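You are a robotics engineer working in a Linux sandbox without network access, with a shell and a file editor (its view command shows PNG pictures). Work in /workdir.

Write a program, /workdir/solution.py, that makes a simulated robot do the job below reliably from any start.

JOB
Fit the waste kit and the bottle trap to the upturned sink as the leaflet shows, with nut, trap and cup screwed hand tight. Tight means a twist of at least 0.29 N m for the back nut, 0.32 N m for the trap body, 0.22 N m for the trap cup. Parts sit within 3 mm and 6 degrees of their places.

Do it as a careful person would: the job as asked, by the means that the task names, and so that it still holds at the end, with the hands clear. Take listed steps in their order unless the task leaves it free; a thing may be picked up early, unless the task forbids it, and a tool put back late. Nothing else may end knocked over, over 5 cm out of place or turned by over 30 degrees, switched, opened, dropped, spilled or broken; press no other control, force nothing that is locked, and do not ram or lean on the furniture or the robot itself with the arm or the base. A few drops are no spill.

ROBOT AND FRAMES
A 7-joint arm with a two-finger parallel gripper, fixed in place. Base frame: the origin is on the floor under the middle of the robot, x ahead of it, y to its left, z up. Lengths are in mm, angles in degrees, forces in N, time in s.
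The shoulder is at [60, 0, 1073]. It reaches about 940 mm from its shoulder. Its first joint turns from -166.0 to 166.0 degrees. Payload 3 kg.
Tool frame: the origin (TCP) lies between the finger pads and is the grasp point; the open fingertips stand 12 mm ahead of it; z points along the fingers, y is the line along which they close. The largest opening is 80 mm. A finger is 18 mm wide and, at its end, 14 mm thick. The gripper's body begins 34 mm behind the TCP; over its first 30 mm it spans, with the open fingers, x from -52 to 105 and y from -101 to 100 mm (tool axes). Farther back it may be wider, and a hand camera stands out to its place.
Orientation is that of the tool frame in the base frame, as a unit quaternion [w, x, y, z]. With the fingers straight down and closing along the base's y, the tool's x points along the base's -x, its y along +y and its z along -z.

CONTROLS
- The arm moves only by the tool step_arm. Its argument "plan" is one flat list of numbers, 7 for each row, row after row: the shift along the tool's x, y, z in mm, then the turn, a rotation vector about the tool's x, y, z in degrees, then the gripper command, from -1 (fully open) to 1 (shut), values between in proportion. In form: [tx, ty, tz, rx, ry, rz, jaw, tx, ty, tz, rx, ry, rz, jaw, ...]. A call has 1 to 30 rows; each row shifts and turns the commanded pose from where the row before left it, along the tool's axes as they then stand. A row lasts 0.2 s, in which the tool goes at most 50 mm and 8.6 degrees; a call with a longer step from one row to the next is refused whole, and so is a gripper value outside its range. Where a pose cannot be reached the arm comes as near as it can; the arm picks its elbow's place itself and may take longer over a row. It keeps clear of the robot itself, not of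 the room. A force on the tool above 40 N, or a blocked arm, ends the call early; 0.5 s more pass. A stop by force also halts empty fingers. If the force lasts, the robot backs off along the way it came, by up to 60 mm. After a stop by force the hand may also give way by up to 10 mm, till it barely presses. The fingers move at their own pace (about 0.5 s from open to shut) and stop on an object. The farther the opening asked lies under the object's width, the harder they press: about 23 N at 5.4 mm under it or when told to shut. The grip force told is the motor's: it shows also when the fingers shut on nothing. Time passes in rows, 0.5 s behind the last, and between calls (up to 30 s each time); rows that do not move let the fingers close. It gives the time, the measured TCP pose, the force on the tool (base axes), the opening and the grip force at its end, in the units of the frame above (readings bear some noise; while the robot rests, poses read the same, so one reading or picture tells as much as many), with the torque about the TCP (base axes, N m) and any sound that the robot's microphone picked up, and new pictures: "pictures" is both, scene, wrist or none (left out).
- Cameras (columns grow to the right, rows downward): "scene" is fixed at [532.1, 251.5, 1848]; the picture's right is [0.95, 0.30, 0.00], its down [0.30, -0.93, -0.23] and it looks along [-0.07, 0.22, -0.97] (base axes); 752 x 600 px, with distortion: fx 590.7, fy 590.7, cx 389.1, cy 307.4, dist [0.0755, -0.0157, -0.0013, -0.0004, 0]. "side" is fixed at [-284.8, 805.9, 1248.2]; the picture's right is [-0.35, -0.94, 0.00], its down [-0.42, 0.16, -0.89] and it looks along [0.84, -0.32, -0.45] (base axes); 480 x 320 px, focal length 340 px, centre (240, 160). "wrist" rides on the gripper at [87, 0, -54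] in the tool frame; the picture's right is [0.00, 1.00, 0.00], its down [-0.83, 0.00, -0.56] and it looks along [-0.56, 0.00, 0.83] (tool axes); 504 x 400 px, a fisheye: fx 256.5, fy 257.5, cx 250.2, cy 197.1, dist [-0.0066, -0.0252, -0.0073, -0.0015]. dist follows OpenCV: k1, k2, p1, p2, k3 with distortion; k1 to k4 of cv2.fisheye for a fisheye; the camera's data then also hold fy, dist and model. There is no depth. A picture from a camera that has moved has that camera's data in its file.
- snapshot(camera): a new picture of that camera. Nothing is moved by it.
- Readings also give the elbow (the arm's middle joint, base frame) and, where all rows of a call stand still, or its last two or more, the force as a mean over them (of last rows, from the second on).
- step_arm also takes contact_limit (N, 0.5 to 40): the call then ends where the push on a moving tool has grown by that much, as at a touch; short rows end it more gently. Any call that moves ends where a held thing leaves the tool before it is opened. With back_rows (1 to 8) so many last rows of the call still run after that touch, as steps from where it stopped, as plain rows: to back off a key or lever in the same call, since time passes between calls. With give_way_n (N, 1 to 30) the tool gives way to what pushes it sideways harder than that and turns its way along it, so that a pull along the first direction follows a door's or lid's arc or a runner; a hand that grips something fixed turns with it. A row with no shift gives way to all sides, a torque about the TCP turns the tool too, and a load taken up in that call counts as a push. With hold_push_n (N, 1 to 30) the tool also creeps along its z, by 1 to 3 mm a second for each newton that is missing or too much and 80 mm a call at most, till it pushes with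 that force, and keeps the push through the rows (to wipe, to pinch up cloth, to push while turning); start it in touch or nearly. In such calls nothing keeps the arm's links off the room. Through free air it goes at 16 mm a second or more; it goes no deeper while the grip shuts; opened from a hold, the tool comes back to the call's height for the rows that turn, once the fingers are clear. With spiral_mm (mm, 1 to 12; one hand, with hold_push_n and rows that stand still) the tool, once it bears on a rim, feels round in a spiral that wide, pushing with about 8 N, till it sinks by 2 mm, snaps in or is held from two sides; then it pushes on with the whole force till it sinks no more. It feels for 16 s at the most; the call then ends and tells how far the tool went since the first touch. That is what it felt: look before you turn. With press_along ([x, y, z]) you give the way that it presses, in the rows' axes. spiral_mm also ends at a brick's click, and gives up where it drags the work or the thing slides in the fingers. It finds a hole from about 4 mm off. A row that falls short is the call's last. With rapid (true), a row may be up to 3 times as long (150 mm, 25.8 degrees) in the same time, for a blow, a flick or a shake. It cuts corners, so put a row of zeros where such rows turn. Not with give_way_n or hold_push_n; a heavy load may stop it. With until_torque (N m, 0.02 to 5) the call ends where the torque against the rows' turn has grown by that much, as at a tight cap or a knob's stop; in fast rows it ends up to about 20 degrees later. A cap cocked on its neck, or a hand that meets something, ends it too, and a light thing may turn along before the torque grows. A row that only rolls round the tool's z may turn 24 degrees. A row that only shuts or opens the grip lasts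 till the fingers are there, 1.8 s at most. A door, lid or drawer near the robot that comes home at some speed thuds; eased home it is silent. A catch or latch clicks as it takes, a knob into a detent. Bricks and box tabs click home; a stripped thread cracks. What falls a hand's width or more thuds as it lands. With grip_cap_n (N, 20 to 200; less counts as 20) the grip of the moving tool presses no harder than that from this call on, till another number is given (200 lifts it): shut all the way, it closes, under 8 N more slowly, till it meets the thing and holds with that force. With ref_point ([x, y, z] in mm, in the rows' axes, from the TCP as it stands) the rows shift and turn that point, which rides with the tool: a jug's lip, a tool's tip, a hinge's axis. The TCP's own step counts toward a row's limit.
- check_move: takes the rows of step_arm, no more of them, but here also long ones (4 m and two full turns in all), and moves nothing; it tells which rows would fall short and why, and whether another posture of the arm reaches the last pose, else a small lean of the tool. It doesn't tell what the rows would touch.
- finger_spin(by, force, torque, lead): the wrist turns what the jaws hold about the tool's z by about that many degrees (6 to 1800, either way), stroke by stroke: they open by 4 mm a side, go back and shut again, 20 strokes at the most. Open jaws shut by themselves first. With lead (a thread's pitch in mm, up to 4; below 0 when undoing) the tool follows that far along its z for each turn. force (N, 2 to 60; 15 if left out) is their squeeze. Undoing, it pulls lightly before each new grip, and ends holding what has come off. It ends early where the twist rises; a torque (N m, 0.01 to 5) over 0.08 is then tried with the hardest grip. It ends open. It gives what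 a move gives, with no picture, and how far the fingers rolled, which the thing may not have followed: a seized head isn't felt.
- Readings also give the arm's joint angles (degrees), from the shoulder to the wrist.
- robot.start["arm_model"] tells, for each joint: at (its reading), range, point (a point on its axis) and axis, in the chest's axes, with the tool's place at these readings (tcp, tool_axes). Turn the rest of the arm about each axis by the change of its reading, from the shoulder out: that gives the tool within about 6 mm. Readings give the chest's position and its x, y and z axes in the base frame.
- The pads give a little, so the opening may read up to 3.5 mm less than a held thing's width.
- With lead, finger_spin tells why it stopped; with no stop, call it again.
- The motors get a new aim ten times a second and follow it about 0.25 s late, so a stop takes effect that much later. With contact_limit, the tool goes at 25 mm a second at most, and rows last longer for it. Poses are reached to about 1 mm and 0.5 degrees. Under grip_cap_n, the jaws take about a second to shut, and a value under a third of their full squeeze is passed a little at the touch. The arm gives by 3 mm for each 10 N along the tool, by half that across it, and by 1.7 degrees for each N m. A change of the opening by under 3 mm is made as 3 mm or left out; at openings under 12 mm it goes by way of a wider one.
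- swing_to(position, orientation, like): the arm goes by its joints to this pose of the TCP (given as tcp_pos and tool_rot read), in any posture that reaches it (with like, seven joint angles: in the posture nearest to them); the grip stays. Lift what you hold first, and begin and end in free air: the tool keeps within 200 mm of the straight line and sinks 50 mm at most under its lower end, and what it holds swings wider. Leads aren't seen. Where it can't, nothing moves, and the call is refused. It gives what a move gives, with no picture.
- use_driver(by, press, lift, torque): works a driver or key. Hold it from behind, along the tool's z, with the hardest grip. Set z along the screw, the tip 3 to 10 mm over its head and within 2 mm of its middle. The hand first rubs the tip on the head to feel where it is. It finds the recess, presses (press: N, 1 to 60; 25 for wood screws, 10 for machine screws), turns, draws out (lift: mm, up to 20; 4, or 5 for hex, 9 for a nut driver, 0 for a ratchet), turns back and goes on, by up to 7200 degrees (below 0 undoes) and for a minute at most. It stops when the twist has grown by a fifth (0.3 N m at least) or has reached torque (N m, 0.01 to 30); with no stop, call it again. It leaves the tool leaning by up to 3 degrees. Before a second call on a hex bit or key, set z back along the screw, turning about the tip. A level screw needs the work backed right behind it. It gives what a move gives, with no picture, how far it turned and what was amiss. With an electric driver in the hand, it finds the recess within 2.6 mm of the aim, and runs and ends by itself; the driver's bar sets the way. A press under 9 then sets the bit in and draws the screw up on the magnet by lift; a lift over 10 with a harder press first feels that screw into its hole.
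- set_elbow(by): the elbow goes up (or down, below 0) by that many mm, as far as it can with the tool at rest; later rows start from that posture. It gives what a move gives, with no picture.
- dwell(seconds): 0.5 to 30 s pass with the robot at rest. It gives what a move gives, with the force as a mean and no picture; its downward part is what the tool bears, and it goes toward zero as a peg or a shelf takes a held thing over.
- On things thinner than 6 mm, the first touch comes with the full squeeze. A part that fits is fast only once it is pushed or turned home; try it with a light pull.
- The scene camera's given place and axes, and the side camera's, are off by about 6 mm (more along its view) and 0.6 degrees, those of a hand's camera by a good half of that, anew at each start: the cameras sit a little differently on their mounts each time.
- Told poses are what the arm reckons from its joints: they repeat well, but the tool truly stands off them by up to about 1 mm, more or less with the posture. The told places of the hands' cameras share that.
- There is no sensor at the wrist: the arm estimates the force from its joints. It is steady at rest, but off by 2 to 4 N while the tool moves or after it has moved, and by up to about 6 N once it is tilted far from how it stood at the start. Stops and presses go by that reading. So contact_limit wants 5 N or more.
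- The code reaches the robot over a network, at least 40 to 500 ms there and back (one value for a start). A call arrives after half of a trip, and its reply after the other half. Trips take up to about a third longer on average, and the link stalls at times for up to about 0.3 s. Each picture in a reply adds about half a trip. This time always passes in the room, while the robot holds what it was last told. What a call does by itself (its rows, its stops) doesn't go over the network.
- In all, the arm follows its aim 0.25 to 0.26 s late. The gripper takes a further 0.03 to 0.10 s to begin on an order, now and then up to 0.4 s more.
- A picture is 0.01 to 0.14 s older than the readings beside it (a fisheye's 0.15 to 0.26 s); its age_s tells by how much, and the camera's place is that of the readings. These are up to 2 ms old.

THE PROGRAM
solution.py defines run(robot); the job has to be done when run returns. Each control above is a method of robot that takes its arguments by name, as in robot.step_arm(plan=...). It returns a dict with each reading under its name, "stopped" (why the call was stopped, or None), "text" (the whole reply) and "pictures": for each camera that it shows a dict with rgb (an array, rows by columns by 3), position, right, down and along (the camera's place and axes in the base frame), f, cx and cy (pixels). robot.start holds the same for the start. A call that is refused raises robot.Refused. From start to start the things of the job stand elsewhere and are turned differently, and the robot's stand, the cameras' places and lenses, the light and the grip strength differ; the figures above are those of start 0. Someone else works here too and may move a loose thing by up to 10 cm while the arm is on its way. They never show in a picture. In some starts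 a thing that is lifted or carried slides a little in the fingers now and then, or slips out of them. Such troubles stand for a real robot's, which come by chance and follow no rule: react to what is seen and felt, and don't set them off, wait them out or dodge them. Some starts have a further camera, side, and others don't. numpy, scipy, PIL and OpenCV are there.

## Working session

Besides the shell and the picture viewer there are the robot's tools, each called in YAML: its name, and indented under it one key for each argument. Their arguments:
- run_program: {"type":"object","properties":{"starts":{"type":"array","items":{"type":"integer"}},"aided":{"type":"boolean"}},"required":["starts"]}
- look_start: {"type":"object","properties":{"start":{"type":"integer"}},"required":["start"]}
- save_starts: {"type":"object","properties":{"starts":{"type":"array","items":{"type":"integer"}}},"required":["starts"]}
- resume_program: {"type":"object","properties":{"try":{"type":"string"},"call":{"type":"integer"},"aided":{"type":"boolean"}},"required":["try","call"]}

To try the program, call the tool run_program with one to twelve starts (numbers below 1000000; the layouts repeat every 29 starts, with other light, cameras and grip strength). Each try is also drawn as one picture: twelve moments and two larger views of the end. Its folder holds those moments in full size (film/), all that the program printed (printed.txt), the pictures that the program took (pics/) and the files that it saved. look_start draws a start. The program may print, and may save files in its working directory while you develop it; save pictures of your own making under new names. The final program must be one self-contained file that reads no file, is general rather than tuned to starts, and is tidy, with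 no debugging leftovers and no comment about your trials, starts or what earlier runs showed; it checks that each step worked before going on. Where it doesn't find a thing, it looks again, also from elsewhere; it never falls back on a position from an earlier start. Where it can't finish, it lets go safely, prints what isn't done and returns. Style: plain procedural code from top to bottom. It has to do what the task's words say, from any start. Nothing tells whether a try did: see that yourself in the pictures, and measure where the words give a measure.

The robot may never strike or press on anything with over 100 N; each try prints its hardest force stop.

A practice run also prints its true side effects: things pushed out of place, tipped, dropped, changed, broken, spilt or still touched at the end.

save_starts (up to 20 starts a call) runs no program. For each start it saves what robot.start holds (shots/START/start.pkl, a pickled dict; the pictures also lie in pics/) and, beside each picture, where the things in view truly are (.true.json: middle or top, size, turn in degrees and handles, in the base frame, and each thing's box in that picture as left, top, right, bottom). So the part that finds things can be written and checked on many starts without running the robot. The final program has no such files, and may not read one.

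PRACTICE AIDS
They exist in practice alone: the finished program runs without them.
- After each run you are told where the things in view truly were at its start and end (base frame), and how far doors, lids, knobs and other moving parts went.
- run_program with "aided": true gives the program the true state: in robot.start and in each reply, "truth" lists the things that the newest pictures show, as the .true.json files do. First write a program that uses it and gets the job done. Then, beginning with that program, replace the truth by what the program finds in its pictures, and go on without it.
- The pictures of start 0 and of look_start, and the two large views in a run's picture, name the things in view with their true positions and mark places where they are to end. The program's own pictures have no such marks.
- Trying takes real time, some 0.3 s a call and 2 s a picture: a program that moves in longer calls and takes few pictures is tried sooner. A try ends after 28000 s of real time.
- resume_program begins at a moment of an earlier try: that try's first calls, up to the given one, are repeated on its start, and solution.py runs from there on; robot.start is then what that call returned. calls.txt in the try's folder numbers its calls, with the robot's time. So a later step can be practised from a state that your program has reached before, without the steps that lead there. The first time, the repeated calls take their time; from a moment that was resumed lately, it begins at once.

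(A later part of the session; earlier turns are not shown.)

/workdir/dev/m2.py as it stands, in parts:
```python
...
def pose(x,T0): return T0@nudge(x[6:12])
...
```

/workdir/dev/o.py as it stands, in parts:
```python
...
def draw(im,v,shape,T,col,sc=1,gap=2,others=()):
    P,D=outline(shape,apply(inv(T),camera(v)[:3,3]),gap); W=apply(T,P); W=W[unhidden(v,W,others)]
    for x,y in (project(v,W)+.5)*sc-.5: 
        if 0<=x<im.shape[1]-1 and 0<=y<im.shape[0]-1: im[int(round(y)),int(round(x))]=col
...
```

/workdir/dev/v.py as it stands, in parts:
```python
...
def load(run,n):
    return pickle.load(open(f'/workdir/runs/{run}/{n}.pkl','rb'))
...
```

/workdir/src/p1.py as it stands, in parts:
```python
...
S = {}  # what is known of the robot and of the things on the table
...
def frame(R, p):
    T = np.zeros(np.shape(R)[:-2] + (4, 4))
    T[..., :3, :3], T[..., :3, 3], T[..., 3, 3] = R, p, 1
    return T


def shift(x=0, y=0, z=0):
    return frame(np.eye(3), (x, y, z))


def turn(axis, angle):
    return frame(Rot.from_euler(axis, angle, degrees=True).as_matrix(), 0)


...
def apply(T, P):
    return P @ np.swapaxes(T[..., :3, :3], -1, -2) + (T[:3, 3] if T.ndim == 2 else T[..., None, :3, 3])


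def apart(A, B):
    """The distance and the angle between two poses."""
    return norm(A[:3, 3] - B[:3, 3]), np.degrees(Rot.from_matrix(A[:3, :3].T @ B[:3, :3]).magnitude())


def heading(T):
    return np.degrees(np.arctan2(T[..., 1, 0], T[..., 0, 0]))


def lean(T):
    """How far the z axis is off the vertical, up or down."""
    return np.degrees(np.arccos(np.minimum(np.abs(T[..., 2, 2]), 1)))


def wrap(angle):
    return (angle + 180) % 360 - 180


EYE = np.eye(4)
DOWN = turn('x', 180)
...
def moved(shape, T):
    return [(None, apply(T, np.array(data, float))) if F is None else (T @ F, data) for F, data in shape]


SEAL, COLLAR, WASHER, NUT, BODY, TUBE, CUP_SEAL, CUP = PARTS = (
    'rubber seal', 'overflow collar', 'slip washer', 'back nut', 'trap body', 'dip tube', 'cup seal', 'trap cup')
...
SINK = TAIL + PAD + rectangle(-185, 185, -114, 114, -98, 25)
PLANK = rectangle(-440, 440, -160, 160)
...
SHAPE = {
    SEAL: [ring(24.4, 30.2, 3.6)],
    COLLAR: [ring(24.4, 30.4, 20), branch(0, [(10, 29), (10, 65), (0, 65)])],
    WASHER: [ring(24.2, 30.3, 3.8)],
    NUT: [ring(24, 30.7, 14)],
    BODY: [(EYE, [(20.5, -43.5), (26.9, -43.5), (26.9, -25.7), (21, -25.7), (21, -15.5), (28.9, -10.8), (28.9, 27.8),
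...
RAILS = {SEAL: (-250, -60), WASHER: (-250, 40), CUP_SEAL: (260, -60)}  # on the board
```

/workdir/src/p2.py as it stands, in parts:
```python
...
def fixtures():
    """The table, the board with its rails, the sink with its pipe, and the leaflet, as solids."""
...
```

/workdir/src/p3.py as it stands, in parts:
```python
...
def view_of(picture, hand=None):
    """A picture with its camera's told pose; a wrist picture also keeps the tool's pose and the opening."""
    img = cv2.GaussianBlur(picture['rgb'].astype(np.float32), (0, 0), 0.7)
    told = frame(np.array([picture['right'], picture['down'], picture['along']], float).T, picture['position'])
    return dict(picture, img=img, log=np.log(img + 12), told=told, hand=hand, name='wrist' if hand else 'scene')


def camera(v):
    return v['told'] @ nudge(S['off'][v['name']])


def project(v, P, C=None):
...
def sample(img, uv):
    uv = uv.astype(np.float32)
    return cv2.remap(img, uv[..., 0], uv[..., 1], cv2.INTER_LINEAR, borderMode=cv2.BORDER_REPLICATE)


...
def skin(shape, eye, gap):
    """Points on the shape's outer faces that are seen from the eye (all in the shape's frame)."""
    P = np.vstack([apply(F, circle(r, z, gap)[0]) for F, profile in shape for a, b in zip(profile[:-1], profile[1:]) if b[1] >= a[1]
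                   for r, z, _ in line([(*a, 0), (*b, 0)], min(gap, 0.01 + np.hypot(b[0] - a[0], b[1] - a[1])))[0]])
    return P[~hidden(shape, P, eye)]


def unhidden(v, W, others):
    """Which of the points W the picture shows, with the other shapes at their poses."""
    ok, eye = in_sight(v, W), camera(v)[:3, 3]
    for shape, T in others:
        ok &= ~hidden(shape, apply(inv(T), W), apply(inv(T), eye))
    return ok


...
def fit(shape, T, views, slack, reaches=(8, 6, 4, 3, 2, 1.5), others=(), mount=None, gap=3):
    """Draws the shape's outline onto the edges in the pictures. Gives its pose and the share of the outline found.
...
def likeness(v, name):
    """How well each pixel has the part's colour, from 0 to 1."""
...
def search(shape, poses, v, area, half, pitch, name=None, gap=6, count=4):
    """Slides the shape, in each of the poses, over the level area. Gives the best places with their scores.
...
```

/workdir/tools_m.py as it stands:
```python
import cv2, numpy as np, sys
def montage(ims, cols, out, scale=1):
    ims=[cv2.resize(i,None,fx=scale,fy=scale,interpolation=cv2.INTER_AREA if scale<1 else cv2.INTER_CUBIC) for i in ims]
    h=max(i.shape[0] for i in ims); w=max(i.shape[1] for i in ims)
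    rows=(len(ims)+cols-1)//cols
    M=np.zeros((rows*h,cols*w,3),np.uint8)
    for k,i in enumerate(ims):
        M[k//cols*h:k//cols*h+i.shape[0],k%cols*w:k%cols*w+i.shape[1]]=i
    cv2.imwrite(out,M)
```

```bash
cd /workdir && cat >> dev/o.py <<'E'
def lp(run,name):
    x=pickle.load(open(f'{run}/{name.replace(" ","_")}.pkl','rb'))
    return [view_of(v,v['hand']) for v in x] if isinstance(x,list) else x
def load_state(run):
    st=lp(run,'state'); S.update({k:st[k] for k in ('sink','board','leaflet','off')}); S['at']={}; S['fixtures']=fixtures(); return st['truth']
def err(n,T,t):
    c=apply(T,np.array([{COLLAR:17.4,BODY:15.3}.get(n,0),0,0]))
    tilt=np.degrees(np.arccos(np.clip(T[2,2],-1,1)))
    if n not in (BODY,CUP): tilt=min(tilt,180-tilt)
    return norm(c-t['centre']), tilt-t['tilt'], (wrap(heading(T)-t['yaw']) if n in (BODY,COLLAR) else 0)
RUNS=sorted(os.path.dirname(f) for f in glob.glob('/workdir/runs/0[12][80]_start*/state.pkl'))
E
cat > dev/t4.py <<'E'
exec(open('/workdir/dev/o.py').read())
for run in RUNS:
    tr=load_state(run); V=lp(run,'tail')
    B=shift(*tr[SEAL]['centre'][:2],752)@turn('z',-45)@shift(250,60)
    b,q=fit(PLANK,S['board'],V,(2,2,.1,.01,.01,1),gap=4)
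    s,q2=fit(SINK,S['sink'],V,(.5,.5,.1,.01,.01,1),gap=2)
    both=moved(PLANK,inv(S['sink'])@S['board'])+SINK
    s3,q3=fit(both,S['sink'],V,(.5,.5,.1,.01,.01,1),gap=3)
    print(run[-12:],heading(S['sink']).round(2),'plank',b[:2,3]-B[:2,3],heading(b).round(2),round(q,2),'sink',heading(s).round(2),round(q2,2),'both',heading(s3).round(2), heading(s3@inv(S['sink'])@S['board']).round(2))
E
python3 dev/t4.py
```

```text
/018_start66 -44.93 plank [ 1.55 -1.76] -44.75 0.7 sink -44.83 0.77 both -44.72 -44.76
/018_start68 -45.18 plank [-2.09  1.9 ] -44.91 0.75 sink -45.18 0.79 both -45.14 -45.11
/018_start69 -45.03 plank [ 0.97 -0.79] -45.02 0.75 sink -45.13 0.86 both -45.04 -45.05
/018_start72 -45.45 plank [ 0.58 -1.28] -45.27 0.52 sink -45.37 0.82 both -45.33 -45.29
/018_start75 -45.52 plank [-0.5   0.57] -45.31 0.62 sink -45.48 0.77 both -45.65 -45.4
/018_start80 -44.96 plank [ 1.68 -1.45] -44.8 0.63 sink -44.88 0.81 both -44.94 -44.79
/018_start86 -45.09 plank [-0.3  0.5] -44.92 0.56 sink -45.07 0.75 both -45.06 -44.96
/020_start58 -45.13 plank [ 2.07 -2.01] -44.97 0.68 sink -45.07 0.82 both -45.02 -44.86
/020_start60 -45.32 plank [ 0.77 -0.45] -45.13 0.72 sink -45.12 0.81 both -45.07 -45.13
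/020_start67 -45.37 plank [-1.86  1.03] -45.19 0.7 sink -45.34 0.82 both -45.37 -45.19
/020_start70 -45.28 plank [ 1.69 -0.83] -45.05 0.69 sink -45.12 0.81 both -45.39 -45.03
/020_start77 -44.89 plank [ 1.24 -1.59] -44.88 0.62 sink -44.96 0.84 both -44.97 -44.89
/020_start81 -45.1 plank [ 0.62 -1.14] -44.87 0.57 sink -45.04 0.85 both -44.79 -44.9
/020_start82 -45.65 plank [ 1.09 -1.43] -45.51 0.63 sink -45.52 0.83 both -45.53 -45.52
/020_start84 -45.0 plank [-2.73  0.59] -44.9 0.69 sink -45.01 0.82 both -45.21 -44.91
```

```bash
cd /workdir && cat >> src/p4.py <<'E'


def rests(name, pace):
    """The ways in which a part lies on a level top, at headings so many degrees apart."""
    r, z = np.array(SHAPE[name][0][1]).T
    ways = [shift(z=z.max())]
    if name in (BODY, CUP):
        ways.append(shift(z=z.max()) @ DOWN)
    if name in (TUBE, CUP):
        ways.append(shift(z=r.max()) @ turn('x', 90))
    if name == BODY:
        ways += [shift(z=29) @ turn('y', 7) @ turn('x', a) for a in (86.5, -86.5)]
    return np.array([turn('z', a) @ T for T in ways for a in (range(0, 360, pace) if len(SHAPE[name]) > 1 or lean(T) > 1 else [0])])


def judge(name, T, views, slack, others, reaches=(12, 9, 6, 4, 3, 2, 1.5)):
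    """Fits a part to the pictures. Gives how well its outline and colour are borne out there, and its pose."""
    T, share = fit(SHAPE[name], T, views, slack, reaches, others)
    seen = [0]
    for v in views:
        W = apply(T, skin(SHAPE[name], apply(inv(T), camera(v)[:3, 3]), 4))
        seen += list(sample(likeness(v, name), project(v, W)[None])[0][unhidden(v, W, others)])
    S['parts'] = share, np.mean(seen)
    return share * np.mean(seen) ** 0.5, T
E
cat > dev/t5.py <<'E'
exec(open('/workdir/dev/o.py').read())
for run in RUNS[int(sys.argv[1])::2]:
    tr=load_state(run); 
    for n in PARTS:
        if n not in tr: continue
        V=lp(run,n); t=tr[n]; t0=time.time()
        area=frame(S['board'][:3,:3],[t['centre'][0]+5,t['centre'][1]-4,760 if n in RAILS else 749])
        c=search(SHAPE[n],rests(n,15),V[0],area,(30,30),1.5,n,gap=4,count=4); t1=time.time()
        out=[]
        for a,T in c:
            q,U=judge(n,T,V,(6,6,6,12,12,8),[]); out.append((q,S['parts'],err(n,U,t)))
        best=max(out)
        print(run[-2:],f'{n:16s} t{t["tilt"]:3d} {t1-t0:.1f} {time.time()-t1:.1f}', f'q{best[0]:.2f} sh{best[1][0]:.2f} col{best[1][1]:.2f} err',np.round(best[2],1),'  all',' '.join(f'{q:.2f}:{e[0]:.0f}' for q,_,e in out), 'BAD' if best[2][0]>2.5 or abs(best[2][1])>3 or abs(best[2][2])>3 else '')
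E
export OMP_NUM_THREADS=1; (python3 dev/t5.py 0 > tmp/a.txt &  python3 dev/t5.py 1 > tmp/b.txt; wait); cat tmp/a.txt tmp/b.txt | sort -k2,3 -s
```

```text
66 back nut         t  0 0.1 0.1 q0.75 sh0.81 col0.86 err [0.4 0.5 0. ]   all 0.75:0 0.18:27 
69 back nut         t  0 0.1 0.1 q0.77 sh0.78 col0.97 err [0.6 0.8 0. ]   all 0.77:1 0.23:13 
75 back nut         t  0 0.1 0.1 q0.81 sh0.83 col0.96 err [0.9 0.3 0. ]   all 0.81:1 0.21:10 
86 back nut         t  0 0.1 0.2 q0.80 sh0.81 col0.97 err [0.5 0.2 0. ]   all 0.80:1 0.15:12 
60 back nut         t  0 0.1 0.1 q0.74 sh0.84 col0.77 err [1.  0.4 0. ]   all 0.74:1 0.23:14 
70 back nut         t 21 0.1 0.1 q0.70 sh0.79 col0.77 err [ 0.2 -0.6  0. ]   all 0.70:0 0.27:8 
81 back nut         t  0 0.1 0.1 q0.68 sh0.77 col0.78 err [1.4 0.5 0. ]   all 0.68:1 0.28:12 
84 back nut         t  0 0.1 0.1 q0.74 sh0.80 col0.85 err [1.8 0.7 0. ]   all 0.74:2 0.18:9 
68 back nut         t  0 0.1 0.1 q0.91 sh0.91 col0.99 err [1.3 0.4 0. ]   all 0.91:1 0.20:20 
72 back nut         t 20 0.1 0.1 q0.74 sh0.76 col0.96 err [ 0.5 -0.2  0. ]   all 0.74:0 0.16:17 
80 back nut         t  0 0.1 0.1 q0.79 sh0.82 col0.93 err [2.1 0.5 0. ]   all 0.79:2 0.23:13 
58 back nut         t 23 0.1 0.1 q0.74 sh0.82 col0.81 err [ 0.3 -0.2  0. ]   all 0.74:0 0.23:8 
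67 back nut         t  0 0.1 0.1 q0.79 sh0.82 col0.95 err [0.7 0.6 0. ]   all 0.79:1 0.29:9 
77 back nut         t  0 0.1 0.1 q0.72 sh0.75 col0.91 err [0.9 0.3 0. ]   all 0.72:1 0.18:13 
82 back nut         t  0 0.1 0.1 q0.74 sh0.78 col0.90 err [0.7 0.6 0. ]   all 0.74:1 0.21:7 
66 cup seal         t  0 0.0 0.1 q0.73 sh0.73 col0.99 err [1.  1.2 0. ]   all 0.73:1 0.15:12 
69 cup seal         t  0 0.0 0.1 q0.79 sh0.79 col0.99 err [0.8 1.  0. ]   all 0.79:1 0.28:8 
75 cup seal         t  0 0.0 0.1 q0.76 sh0.77 col0.99 err [0.9 1.4 0. ]   all 0.76:1 0.19:13 
86 cup seal         t  0 0.0 0.1 q0.90 sh0.91 col0.99 err [1.2 0.1 0. ]   all 0.90:1 0.13:13 
60 cup seal         t  0 0.0 0.1 q0.73 sh0.73 col0.99 err [0.8 0.7 0. ]   all 0.73:1 0.16:12 
70 cup seal         t  0 0.0 0.1 q0.73 sh0.74 col0.98 err [0.8 3.  0. ]   all 0.73:1 0.27:9 BAD
81 cup seal         t  0 0.0 0.1 q0.80 sh0.81 col0.99 err [1.1 1.2 0. ]   all 0.80:1 0.16:14 
84 cup seal         t  0 0.0 0.1 q0.87 sh0.88 col0.99 err [0.8 0.4 0. ]   all 0.87:1 0.14:16 
68 cup seal         t  0 0.0 0.1 q0.76 sh0.76 col0.99 err [0.5 1.4 0. ]   all 0.76:1 0.14:13 
72 cup seal         t  0 0.0 0.1 q0.86 sh0.87 col0.97 err [0.1 0.4 0. ]   all 0.86:0 0.16:13 
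80 cup seal         t  0 0.0 0.1 q0.83 sh0.84 col0.99 err [2.  0.8 0. ]   all 0.83:2 0.38:9 
58 cup seal         t  0 0.0 0.1 q0.81 sh0.82 col0.99 err [0.7 0.7 0. ]   all 0.81:1 0.13:11 
67 cup seal         t  0 0.0 0.1 q0.78 sh0.79 col0.98 err [0.5 1.  0. ]   all 0.78:0 0.24:11 
77 cup seal         t  0 0.0 0.1 q0.73 sh0.74 col0.99 err [1.2 2.7 0. ]   all 0.73:1 0.34:9 
82 cup seal         t  0 0.0 0.1 q0.70 sh0.71 col0.97 err [2.5 1.6 0. ]   all 0.70:2 0.15:13 
66 dip tube         t 90 0.4 0.1 q0.79 sh0.84 col0.88 err [ 0.5 -0.4  0. ]   all 0.78:1 0.79:1 0.78:1 0.23:21 
69 dip tube         t  0 0.3 0.1 q0.95 sh0.95 col0.99 err [0.9 0.1 0. ]   all 0.95:1 0.30:33 0.30:34 0.28:35 
75 dip tube         t  0 0.2 0.1 q0.86 sh0.90 col0.91 err [0.8 0.5 0. ]   all 0.86:1 0.21:25 0.22:25 0.20:19 
86 dip tube         t  0 0.4 0.1 q0.89 sh0.91 col0.95 err [0.8 0.3 0. ]   all 0.89:1 0.35:35 0.16:38 0.16:38 
60 dip tube         t  0 0.2 0.1 q0.83 sh0.86 col0.93 err [0.7 0.2 0. ]   all 0.83:1 0.39:27 0.26:33 0.14:21 
70 dip tube         t  0 0.3 0.1 q0.86 sh0.91 col0.88 err [0.5 0.2 0. ]   all 0.86:1 0.18:32 0.18:33 0.35:5 
81 dip tube         t  0 0.2 0.1 q0.87 sh0.91 col0.93 err [1.2 0.3 0. ]   all 0.87:1 0.30:33 0.29:33 0.19:24 
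84 dip tube         t  0 0.2 0.1 q0.91 sh0.93 col0.96 err [1.8 0.  0. ]   all 0.91:2 0.33:35 0.32:35 0.32:27 
68 dip tube         t  0 0.3 0.1 q0.79 sh0.80 col0.97 err [0.4 0.2 0. ]   all 0.79:0 0.32:29 0.31:29 0.18:32 
72 dip tube         t  0 0.3 0.2 q0.91 sh0.95 col0.94 err [0.9 0.4 0. ]   all 0.91:1 0.23:35 0.22:35 0.20:49 
80 dip tube         t 90 0.2 0.1 q0.80 sh0.85 col0.90 err [ 1.7 -0.3  0. ]   all 0.80:2 0.80:2 0.13:11 0.15:12 
58 dip tube         t  0 0.2 0.1 q0.87 sh0.92 col0.90 err [0.8 0.1 0. ]   all 0.87:1 0.29:28 0.27:30 0.21:31 
67 dip tube         t  0 0.3 0.1 q0.94 sh0.95 col0.99 err [1.  0.2 0. ]   all 0.94:1 0.18:37 0.15:21 0.17:37 
77 dip tube         t  0 0.2 0.1 q0.93 sh0.94 col0.99 err [0.8 0.3 0. ]   all 0.93:1 0.21:35 0.19:35 0.16:29 
82 dip tube         t  0 0.2 0.1 q0.84 sh0.87 col0.92 err [1.3 0.2 0. ]   all 0.84:1 0.27:27 0.27:30 0.20:34 
66 overflow collar  t  0 0.2 0.1 q0.72 sh0.79 col0.83 err [1.  0.6 0.4]   all 0.72:1 0.57:8 0.53:19 0.53:35 
69 overflow collar  t  0 0.2 0.2 q0.77 sh0.79 col0.97 err [2.  0.7 0.4]   all 0.77:2 0.70:23 0.66:33 0.65:35 
75 overflow collar  t 15 0.2 0.2 q0.66 sh0.72 col0.85 err [  6.7   0.2 -20.8]   all 0.59:22 0.66:7 0.62:7 0.62:13 BAD
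86 overflow collar  t  0 0.2 0.2 q0.79 sh0.82 col0.93 err [1.3 0.3 0.2]   all 0.79:1 0.67:36 0.63:31 0.59:16 
60 overflow collar  t  0 0.2 0.2 q0.67 sh0.73 col0.85 err [1.6 0.7 3. ]   all 0.67:2 0.58:25 0.57:17 0.56:31 BAD
70 overflow collar  t  0 0.2 0.2 q0.71 sh0.78 col0.85 err [0.9 0.8 0.5]   all 0.71:1 0.61:36 0.60:34 0.60:35 
81 overflow collar  t  0 0.2 0.2 q0.67 sh0.83 col0.66 err [2.  0.7 0.6]   all 0.67:2 0.55:9 0.55:31 0.56:19 
84 overflow collar  t  0 0.2 0.2 q0.73 sh0.84 col0.77 err [1.  0.6 0.4]   all 0.73:1 0.63:12 0.63:35 0.64:33 
68 overflow collar  t  0 0.2 0.1 q0.74 sh0.77 col0.92 err [1.  0.1 0.7]   all 0.74:1 0.61:26 0.63:19 0.61:35 
72 overflow collar  t  0 0.2 0.2 q0.74 sh0.79 col0.86 err [ 0.7  0.5 -0.4]   all 0.74:1 0.61:7 0.54:11 0.52:23 
80 overflow collar  t  0 0.2 0.2 q0.73 sh0.76 col0.93 err [1.7 0.3 0.2]   all 0.73:2 0.56:9 0.53:20 0.56:7 
58 overflow collar  t  0 0.2 0.2 q0.66 sh0.79 col0.69 err [ 0.9  0.6 -0.2]   all 0.66:1 0.58:35 0.53:17 0.55:30 
67 overflow collar  t  0 0.2 0.1 q0.74 sh0.83 col0.80 err [ 0.7  0.4 -0.1]   all 0.74:1 0.67:11 0.60:35 0.63:30 
77 overflow collar  t  0 0.2 0.2 q0.73 sh0.79 col0.86 err [0.3 0.7 0.5]   all 0.73:0 0.65:35 0.63:33 0.64:34 
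82 overflow collar  t  0 0.2 0.2 q0.58 sh0.73 col0.64 err [ 1.2  1.1 -0.7]   all 0.58:1 0.42:35 0.47:35 0.46:25 
66 rubber seal      t  0 0.0 0.1 q0.69 sh0.70 col0.97 err [0.4 0.9 0. ]   all 0.69:0 0.19:11 
69 rubber seal      t  0 0.0 0.1 q0.80 sh0.82 col0.94 err [0.9 0.5 0. ]   all 0.80:1 0.20:14 
75 rubber seal      t  0 0.0 0.1 q0.70 sh0.71 col0.98 err [0.5 1.1 0. ]   all 0.70:1 0.18:10 
86 rubber seal      t  0 0.0 0.1 q0.65 sh0.65 col0.99 err [1.2 0.4 0. ]   all 0.65:1 0.24:12 
60 rubber seal      t  0 0.0 0.1 q0.70 sh0.71 col0.97 err [0.2 0.6 0. ]   all 0.70:0 0.21:11 
70 rubber seal      t  0 0.0 0.1 q0.73 sh0.74 col0.98 err [0.9 0.8 0. ]   all 0.73:1 0.25:12 
81 rubber seal      t  0 0.0 0.1 q0.69 sh0.70 col0.98 err [0.7 0.6 0. ]   all 0.69:1 0.23:11 
84 rubber seal      t  0 0.0 0.1 q0.78 sh0.79 col0.99 err [1.9 0.6 0. ]   all 0.78:2 0.21:12 
68 rubber seal      t  0 0.1 0.2 q0.68 sh0.68 col0.98 err [1.  0.6 0. ]   all 0.68:1 0.20:8 
72 rubber seal      t  0 0.0 0.1 q0.72 sh0.73 col0.98 err [0.3 0.9 0. ]   all 0.72:0 0.17:14 
80 rubber seal      t  0 0.0 0.1 q0.57 sh0.58 col0.97 err [1.8 0.7 0. ]   all 0.57:2 0.18:13 
58 rubber seal      t  0 0.0 0.1 q0.64 sh0.64 col0.99 err [0.5 0.8 0. ]   all 0.64:0 0.15:14 
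67 rubber seal      t  0 0.0 0.1 q0.72 sh0.73 col0.98 err [1.1 0.3 0. ]   all 0.72:1 0.16:15 
77 rubber seal      t  0 0.0 0.1 q0.80 sh0.81 col0.97 err [0.2 1.  0. ]   all 0.80:0 0.21:13 
82 rubber seal      t  0 0.0 0.1 q0.68 sh0.71 col0.92 err [1.2 0.9 0. ]   all 0.68:1 0.19:25 
66 slip washer      t  0 0.0 0.1 q0.78 sh0.78 col0.98 err [0.7 0.7 0. ]   all 0.78:1 0.20:9 
69 slip washer      t  0 0.0 0.1 q0.87 sh0.88 col0.97 err [0.7 0.8 0. ]   all 0.87:1 0.22:8 
75 slip washer      t  0 0.0 0.1 q0.77 sh0.78 col0.99 err [1.1 0.2 0. ]   all 0.77:1 0.14:9 
86 slip washer      t  0 0.0 0.1 q0.69 sh0.76 col0.84 err [0.8 1.3 0. ]   all 0.69:1 0.22:7 
60 slip washer      t  0 0.0 0.1 q0.83 sh0.84 col0.97 err [0.5 0.5 0. ]   all 0.83:1 0.11:12 
70 slip washer      t  0 0.0 0.1 q0.84 sh0.86 col0.96 err [0.4 0.8 0. ]   all 0.84:0 0.16:9 
81 slip washer      t  0 0.0 0.1 q0.74 sh0.78 col0.92 err [1.4 0.6 0. ]   all 0.74:1 0.18:7 
84 slip washer      t  0 0.0 0.1 q0.85 sh0.86 col0.98 err [1.6 0.8 0. ]   all 0.85:2 0.21:10 
68 slip washer      t  0 0.0 0.1 q0.77 sh0.78 col0.99 err [0.7 0.6 0. ]   all 0.77:1 0.17:9 
72 slip washer      t  0 0.0 0.1 q0.75 sh0.78 col0.93 err [0.7 0.6 0. ]   all 0.75:1 0.17:9 
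80 slip washer      t  0 0.0 0.1 q0.71 sh0.77 col0.86 err [1.9 0.6 0. ]   all 0.71:2 0.15:8 
58 slip washer      t  0 0.1 0.1 q0.81 sh0.84 col0.93 err [0.4 0.6 0. ]   all 0.81:0 0.16:9 
67 slip washer      t  0 0.0 0.1 q0.80 sh0.80 col0.99 err [0.8 0.5 0. ]   all 0.80:1 0.14:16 
77 slip washer      t  0 0.0 0.1 q0.82 sh0.83 col0.98 err [1.2 0.6 0. ]   all 0.82:1 0.18:10 
82 slip washer      t  0 0.0 0.1 q0.78 sh0.78 col0.98 err [1.5 1.3 0. ]   all 0.78:2 0.23:7 
66 trap body        t 86 1.0 0.3 q0.67 sh0.70 col0.92 err [0.7 0.9 0.3]   all 0.67:1 0.43:16 0.50:31 0.28:1 
69 trap body        t109 1.0 0.3 q0.44 sh0.47 col0.88 err [  3.4 -12.5  -0.6]   all 0.44:3 0.36:18 0.22:9 0.20:18 BAD
75 trap body        t 86 0.9 0.3 q0.73 sh0.74 col0.97 err [ 1.  -0.1 -0.7]   all 0.73:1 0.45:16 0.33:28 0.19:34 
86 trap body        t110 1.2 0.3 q0.34 sh0.39 col0.77 err [  4.9 -18.9  -0.1]   all 0.29:12 0.26:39 0.34:5 0.24:33 BAD
60 trap body        t 85 0.9 0.3 q0.67 sh0.70 col0.93 err [ 1.2  0.4 -0.6]   all 0.67:1 0.40:17 0.35:12 0.53:29 
70 trap body        t108 0.8 0.6 q0.34 sh0.37 col0.86 err [  4.7 -16.2  -7. ]   all 0.34:5 0.32:19 0.24:7 0.24:24 BAD
81 trap body        t 72 0.9 0.3 q0.72 sh0.73 col0.97 err [2.  0.7 0.9]   all 0.72:2 0.21:16 0.32:9 0.28:11 
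84 trap body        t 66 0.9 0.3 q0.44 sh0.47 col0.85 err [ 1.9 23.6  2. ]   all 0.44:2 0.29:14 0.28:11 0.26:24 BAD
68 trap body        t 86 0.9 0.3 q0.70 sh0.72 col0.93 err [ 0.9 -0.1  0.1]   all 0.70:1 0.47:18 0.53:31 0.26:7 
72 trap body        t 78 0.9 0.3 q0.64 sh0.72 col0.80 err [ 1.4 -1.2 -0.3]   all 0.64:1 0.30:10 0.46:31 0.24:34 
80 trap body        t 87 0.9 0.3 q0.67 sh0.74 col0.82 err [ 1.4 -0.3 -0.6]   all 0.67:1 0.55:29 0.40:18 0.20:10 
58 trap body        t 86 0.9 0.3 q0.75 sh0.76 col0.96 err [ 1.1  0.1 -0.4]   all 0.75:1 0.61:30 0.51:16 0.38:35 
67 trap body        t 86 0.9 0.3 q0.70 sh0.72 col0.93 err [ 1.   0.5 -0.2]   all 0.70:1 0.45:16 0.53:31 0.30:10 
77 trap body        t 86 0.9 0.3 q0.73 sh0.76 col0.91 err [ 1.1 -0.2  0.2]   all 0.73:1 0.37:17 0.52:31 0.23:13 
82 trap body        t 86 0.9 0.3 q0.70 sh0.74 col0.90 err [ 1.7  0.8 -0.4]   all 0.70:2 0.46:16 0.24:12 0.18:14 
66 trap cup         t  0 0.2 0.1 q0.70 sh0.72 col0.95 err [0.7 0.6 0. ]   all 0.70:1 0.38:6 0.33:1 0.35:4 
69 trap cup         t  0 0.2 0.1 q0.71 sh0.71 col0.99 err [0.7 0.1 0. ]   all 0.71:1 0.39:7 0.29:5 0.29:5 
75 trap cup         t  0 0.2 0.1 q0.62 sh0.67 col0.87 err [0.3 0.3 0. ]   all 0.62:0 0.37:7 0.31:4 0.30:2 
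86 trap cup         t  0 0.2 0.1 q0.68 sh0.69 col0.96 err [0.5 0.2 0. ]   all 0.68:0 0.38:6 0.29:3 0.33:4 
60 trap cup         t  0 0.2 0.1 q0.50 sh0.54 col0.86 err [2.3 4.6 0. ]   all 0.50:2 0.31:6 0.31:3 0.28:7 BAD
70 trap cup         t  0 0.2 0.3 q0.72 sh0.73 col0.99 err [0.8 0.5 0. ]   all 0.72:1 0.31:2 0.30:6 0.38:7 
81 trap cup         t  0 0.2 0.1 q0.77 sh0.79 col0.97 err [1.7 0.5 0. ]   all 0.77:2 0.34:2 0.41:8 0.34:4 
84 trap cup         t 18 0.2 0.1 q0.65 sh0.66 col1.00 err [ 1.2 -0.2  0. ]   all 0.65:1 0.28:2 0.30:5 0.33:6 
68 trap cup         t  0 0.2 0.1 q0.65 sh0.66 col0.99 err [0.6 0.6 0. ]   all 0.65:1 0.37:6 0.33:5 0.24:2 
72 trap cup         t  0 0.3 0.1 q0.66 sh0.66 col0.99 err [0.4 0.2 0. ]   all 0.66:0 0.30:2 0.37:6 0.31:5 
80 trap cup         t  0 0.2 0.1 q0.69 sh0.70 col0.98 err [1.1 0.5 0. ]   all 0.69:1 0.40:7 0.31:4 0.33:5 
58 trap cup         t  0 0.2 0.1 q0.73 sh0.75 col0.94 err [0.5 0.3 0. ]   all 0.73:0 0.36:5 0.39:6 0.39:4 
67 trap cup         t 18 0.2 0.1 q0.75 sh0.76 col0.98 err [ 0.3 -0.2  0. ]   all 0.75:0 0.22:6 0.25:6 0.23:2 
77 trap cup         t 19 0.2 0.1 q0.74 sh0.74 col0.98 err [ 0.5 -0.3  0. ]   all 0.34:6 0.74:1 0.31:3 0.23:6 
82 trap cup         t 19 0.2 0.1 q0.80 sh0.80 col1.00 err [ 0.7 -0.3  0. ]   all 0.46:6 0.80:1 0.22:6 0.24:6 
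```

```bash
cd /workdir && cat >> src/p4.py <<'E'


def best_fit(name, starts, views, others):
    """The best fit of a part from any of the starts, also with those tipped and turned."""
    jolts = [EYE] + [turn(axis, a) for axis in 'xy' for a in (-20, 20)]
    best = max((judge(name, T @ jolt, views, (6, 6, 6, 12, 12, 8), others) for T in starts for jolt in jolts), key=lambda f: f[0])
    jolts = [turn(axis, a) for axis in 'xy' for a in (-8, 8)] + [turn('z', a) for a in range(0, 360, 15 if len(SHAPE[name]) > 1 else 360)]
    return max((judge(name, best[1] @ jolt, views, (4, 4, 4, 8, 8, 8), others, (8, 6, 4, 3, 2, 1.5)) for jolt in jolts), key=lambda f: f[0])
E
cat > dev/t5.py <<'E'
exec(open('/workdir/dev/o.py').read())
cross=len(sys.argv)>2
for run in RUNS[int(sys.argv[1])::2]:
    tr=load_state(run); 
    for n,m in ([(n,n) for n in PARTS] if not cross else [(NUT,COLLAR),(COLLAR,NUT),(NUT,CUP),(CUP,NUT),(CUP,BODY),(TUBE,BODY),(BODY,CUP),(NUT,BODY),(WASHER,COLLAR),(SEAL,COLLAR),(SEAL,WASHER),(CUP,COLLAR)]):
        if m not in tr: continue
        V=lp(run,m); t=tr[m]; t0=time.time()
        area=frame(S['board'][:3,:3],[t['centre'][0]+5,t['centre'][1]-4,760 if n in RAILS else 749])
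        c=search(SHAPE[n],rests(n,15),V[0],area,(30,30),1.5,n,gap=4,count=4); t1=time.time()
        q,U=best_fit(n,[T for a,T in c],V,[]); e=err(n,U,t)
        print(run[-2:],f'{n:16s} {m if cross else ""} t{t["tilt"]:3d} {time.time()-t1:.1f}', f'q{q:.2f} err',np.round(e,1), 'BAD' if e[0]>2.5 or abs(e[1])>3 or abs(e[2])>3 else '')
E
export OMP_NUM_THREADS=1; (python3 dev/t5.py 0 > tmp/a.txt &  python3 dev/t5.py 1 > tmp/b.txt; wait); cat tmp/a.txt tmp/b.txt | sort -k2,3 -s | grep -E "BAD|body|q0.[0-5]"
(python3 dev/t5.py 0 x > tmp/a.txt &  python3 dev/t5.py 1 x > tmp/b.txt; wait); cat tmp/a.txt tmp/b.txt | python3 -c "
import sys,re,collections
d=collections.defaultdict(list)
for l in sys.stdin: d[' '.join(l.split()[1:5])].append(float(re.search(r'q(0\.\d+)',l).group(1)))
for k,v in d.items(): print(k,sorted(v)[-5:])"
```

```text
82 cup seal          t  0 0.4 q0.70 err [2.  3.2 0. ] BAD
60 overflow collar   t  0 1.6 q0.66 err [1.6 0.9 3.1] BAD
82 overflow collar   t  0 1.5 q0.58 err [ 1.2  1.1 -0.7] 
80 rubber seal       t  0 0.4 q0.57 err [1.7 0.9 0. ] 
66 trap body         t 86 2.7 q0.67 err [0.7 0.9 0.3] 
69 trap body         t109 2.8 q0.73 err [ 1.9  0.  -0.5] 
75 trap body         t 86 2.9 q0.74 err [ 1.  -0.  -0.7] 
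86 trap body         t110 2.8 q0.71 err [0.5 0.7 0.2] 
60 trap body         t 85 3.1 q0.67 err [ 1.2  0.3 -0.7] 
70 trap body         t108 3.1 q0.68 err [ 0.5 -0.7 -0.7] 
81 trap body         t 72 2.9 q0.77 err [ 1.9 -0.3 -0.2] 
84 trap body         t 66 3.2 q0.78 err [ 2.1  0.5 -0.1] 
68 trap body         t 86 2.8 q0.70 err [ 0.8 -0.1  0.1] 
72 trap body         t 78 2.8 q0.64 err [ 1.4 -1.2 -0.3] 
80 trap body         t 87 2.9 q0.68 err [14.9 -0.1 -7.1] BAD
58 trap body         t 86 2.9 q0.75 err [ 1.1  0.1 -0.4] 
67 trap body         t 86 3.0 q0.70 err [ 1.   0.6 -0.2] 
77 trap body         t 86 3.9 q0.74 err [ 17.3  -0.1 -12.9] BAD
82 trap body         t 86 3.5 q0.70 err [ 1.7  0.8 -0.4] 
60 trap cup          t  0 0.9 q0.50 err [2.9 4.9 0. ] BAD
back nut overflow collar [0.57, 0.58, 0.58, 0.61, 0.63]
overflow collar back nut [0.41, 0.43, 0.45, 0.47, 0.51]
back nut trap cup [0.32, 0.33, 0.33, 0.34, 0.36]
trap cup back nut [0.27, 0.3, 0.3, 0.31, 0.33]
trap cup trap body [0.53, 0.53, 0.63, 0.63, 0.64]
dip tube trap body [0.44, 0.45, 0.45, 0.49, 0.49]
trap body trap cup [0.26, 0.26, 0.27, 0.27, 0.3]
back nut trap body [0.3, 0.3, 0.31, 0.35, 0.38]
slip washer overflow collar [0.23, 0.25, 0.26, 0.3, 0.31]
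rubber seal overflow collar [0.24, 0.24, 0.24, 0.25, 0.27]
rubber seal slip washer [0.26, 0.27, 0.27, 0.28, 0.3]
trap cup overflow collar [0.25, 0.25, 0.25, 0.28, 0.29]
```

```bash
cd /workdir && cat > dev/t6.py <<'E'
exec(open('/workdir/dev/o.py').read())
ims=[]
for s,n in ((60,CUP),(80,SEAL),(60,COLLAR),(82,CUP_SEAL),(82,COLLAR)):
    run=[r for r in RUNS if r.endswith(str(s))][0]; tr=load_state(run); V=lp(run,n); t=tr[n]
    area=frame(S['board'][:3,:3],[t['centre'][0]+5,t['centre'][1]-4,760 if n in RAILS else 749])
    q,U=best_fit(n,[T for a,T in search(SHAPE[n],rests(n,15),V[0],area,(30,30),1.5,n,gap=4,count=4)],V,[])
    for v in V:
        im=cv2.resize(v['rgb'][:,:,::-1],None,fx=2,fy=2,interpolation=cv2.INTER_CUBIC); raw=im.copy(); draw(im,v,SHAPE[n],U,(0,0,255),2,1.5)
        x,y=(project(v,U[:3,3])*2).astype(int); ims+=[i[y-170:y+170,x-190:x+190] for i in (raw,im)]
montage(ims,4,'tmp/m.png',1)
E
python3 dev/t6.py
```

```text
(no output)
```

View /workdir/tmp/m.png

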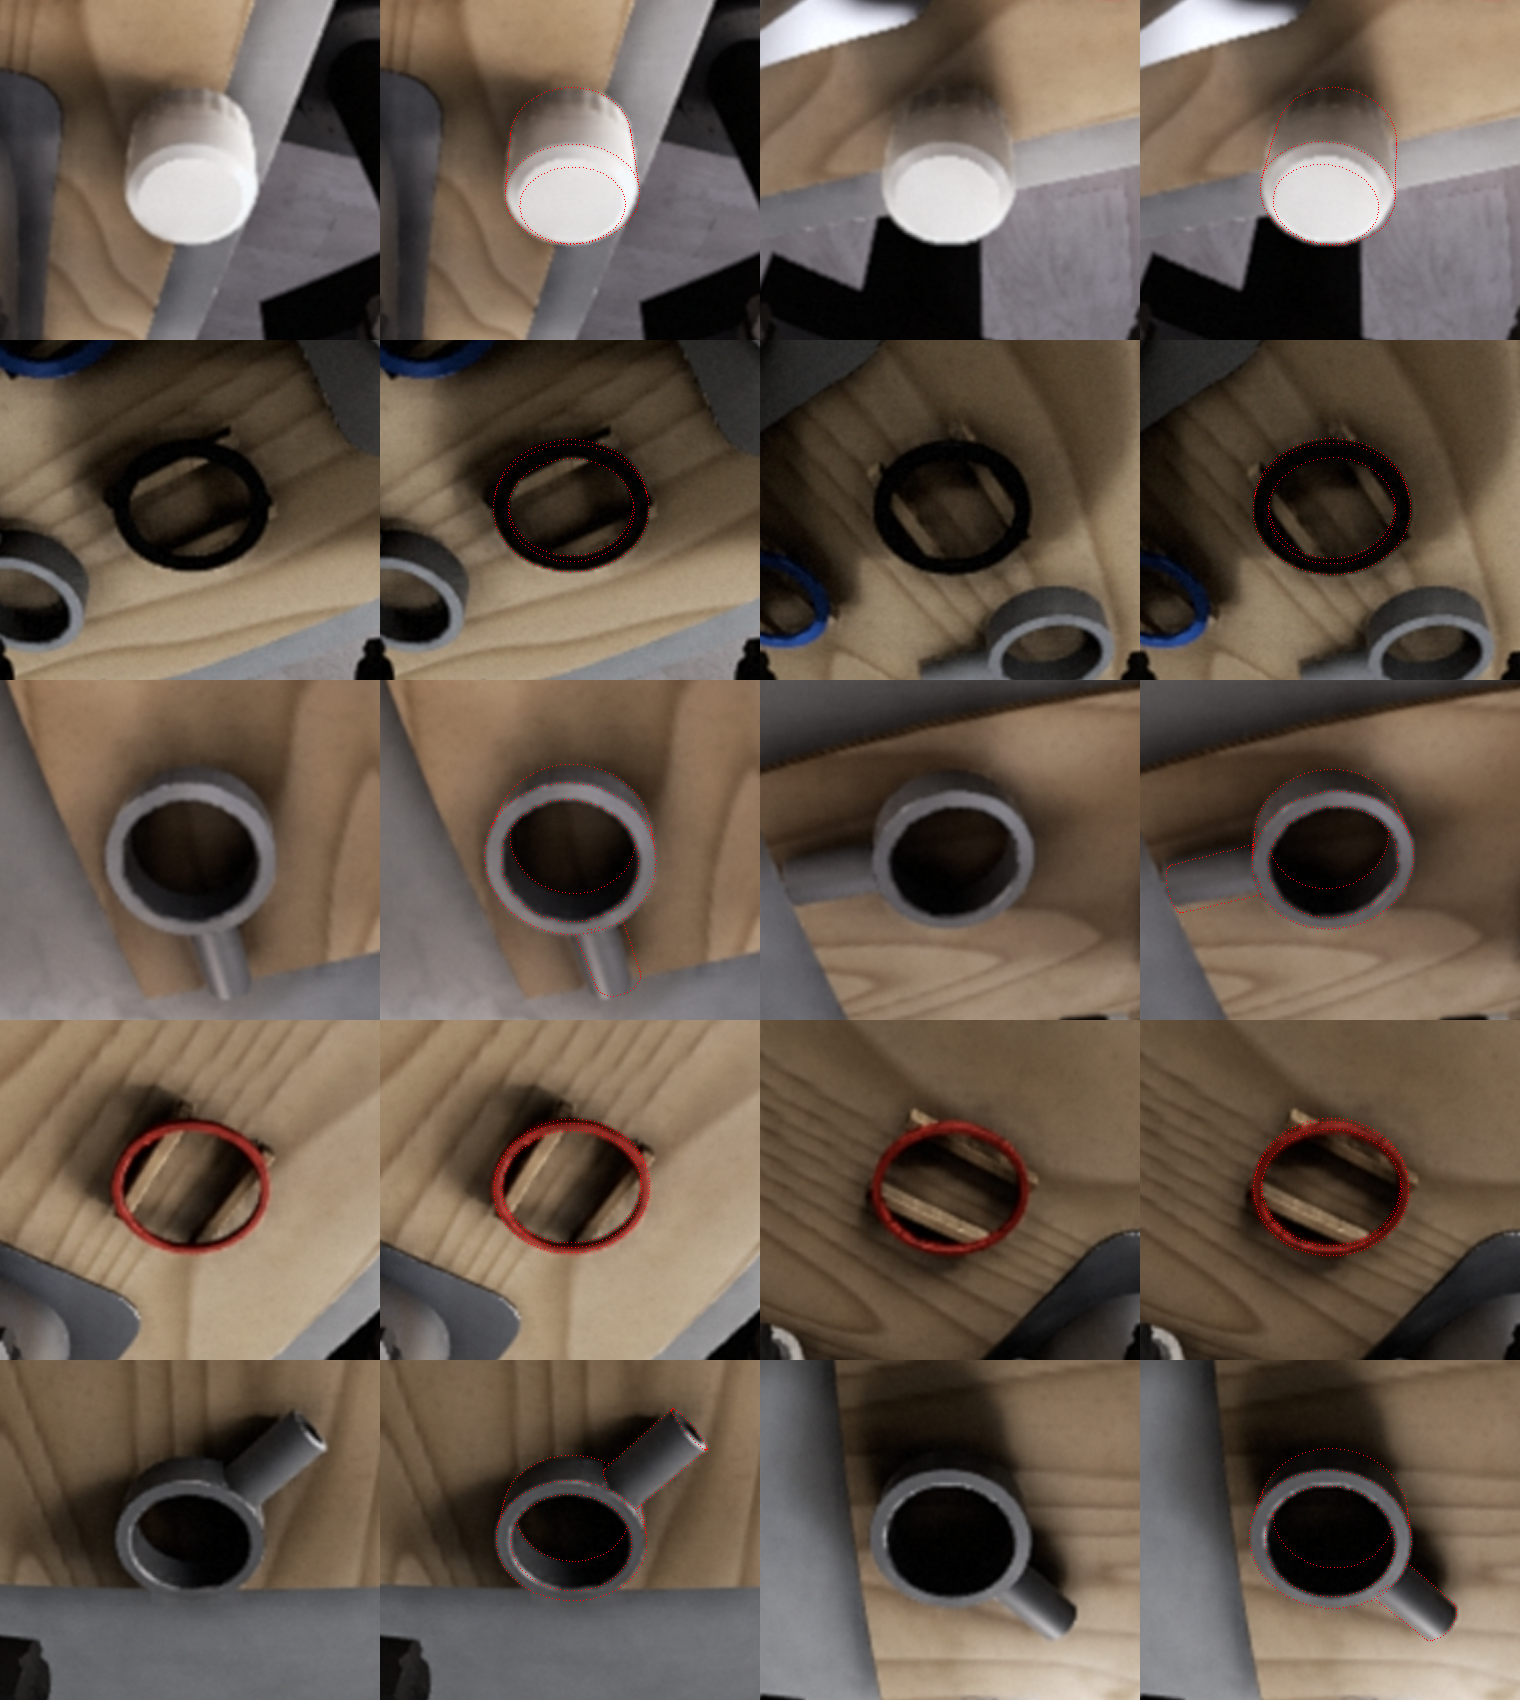

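```bash
cd /workdir && cat > dev/t7.py <<'E'
exec(open('/workdir/dev/o.py').read())
data=[]
for run in RUNS:
    tr=load_state(run); V=lp(run,CUP); t=tr[CUP]
    area=frame(S['board'][:3,:3],[t['centre'][0],t['centre'][1],749])
    q,U=best_fit(CUP,[T for a,T in search(SHAPE[CUP],rests(CUP,15),V[0],area,(30,30),1.5,CUP,gap=4,count=4)],V,[])
    if t['tilt']==0: U=shift(*U[:2,3],777)
    data.append((dict(S),V,U,t))
def shp(x): return [(EYE,[(27,-25),(x[0],-25),(x[1],x[2]),(x[3],25),(0,25)])]
def ev(x,verbose=False):
    tot=0
    for st,V,U,t in data:
        S.update(st); T,q=fit(shp(x),U,V,(3,3,1,1,1,1),(4,3,2,1.5)); tot+=q
        if verbose: print(round(q,2),np.round(err(CUP,fit(shp(x),U,V,(4,4,4,8,8,8))[0],t),1),end=' ')
    return tot/len(data)
x=np.array([30.8,30,19,23.]); b=ev(x); print(b)
for st in (1,0.5,0.3):
    for rep in range(2):
        for i in range(4):
            for d in (st,-st):
                y=x.copy(); y[i]+=d; e=ev(y)
                if e>b: x,b=y,e
    print(x,b)
ev(x,True)
E
python3 dev/t7.py
```

```text
0.7028390913167383
[30.8 30.  18.  23. ] 0.7060108719031952
[31.3 30.  18.  23. ] 0.7271965477547734
[31.3 30.  18.  23. ] 0.7271965477547734
0.73 [0.6 0.  0. ] 0.74 [1.3 0.2 0. ] 0.67 [1.4 0.6 0. ] 0.68 [1.2 0.4 0. ] 0.7 [0.9 0.4 0. ] 0.72 [1.5 0.3 0. ] 0.72 [1.4 0.3 0. ] 0.76 [1.1 0.5 0. ] 0.58 [1.1 1.8 0. ] 0.76 [ 0.6 -0.2  0. ] 0.77 [0.9 0.3 0. ] 0.81 [ 0.4 -0.2  0. ] 0.79 [1.8 0.3 0. ] 0.8 [ 0.8 -0.3  0. ] 0.67 [ 1.4 -0.6  0. ] 
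```

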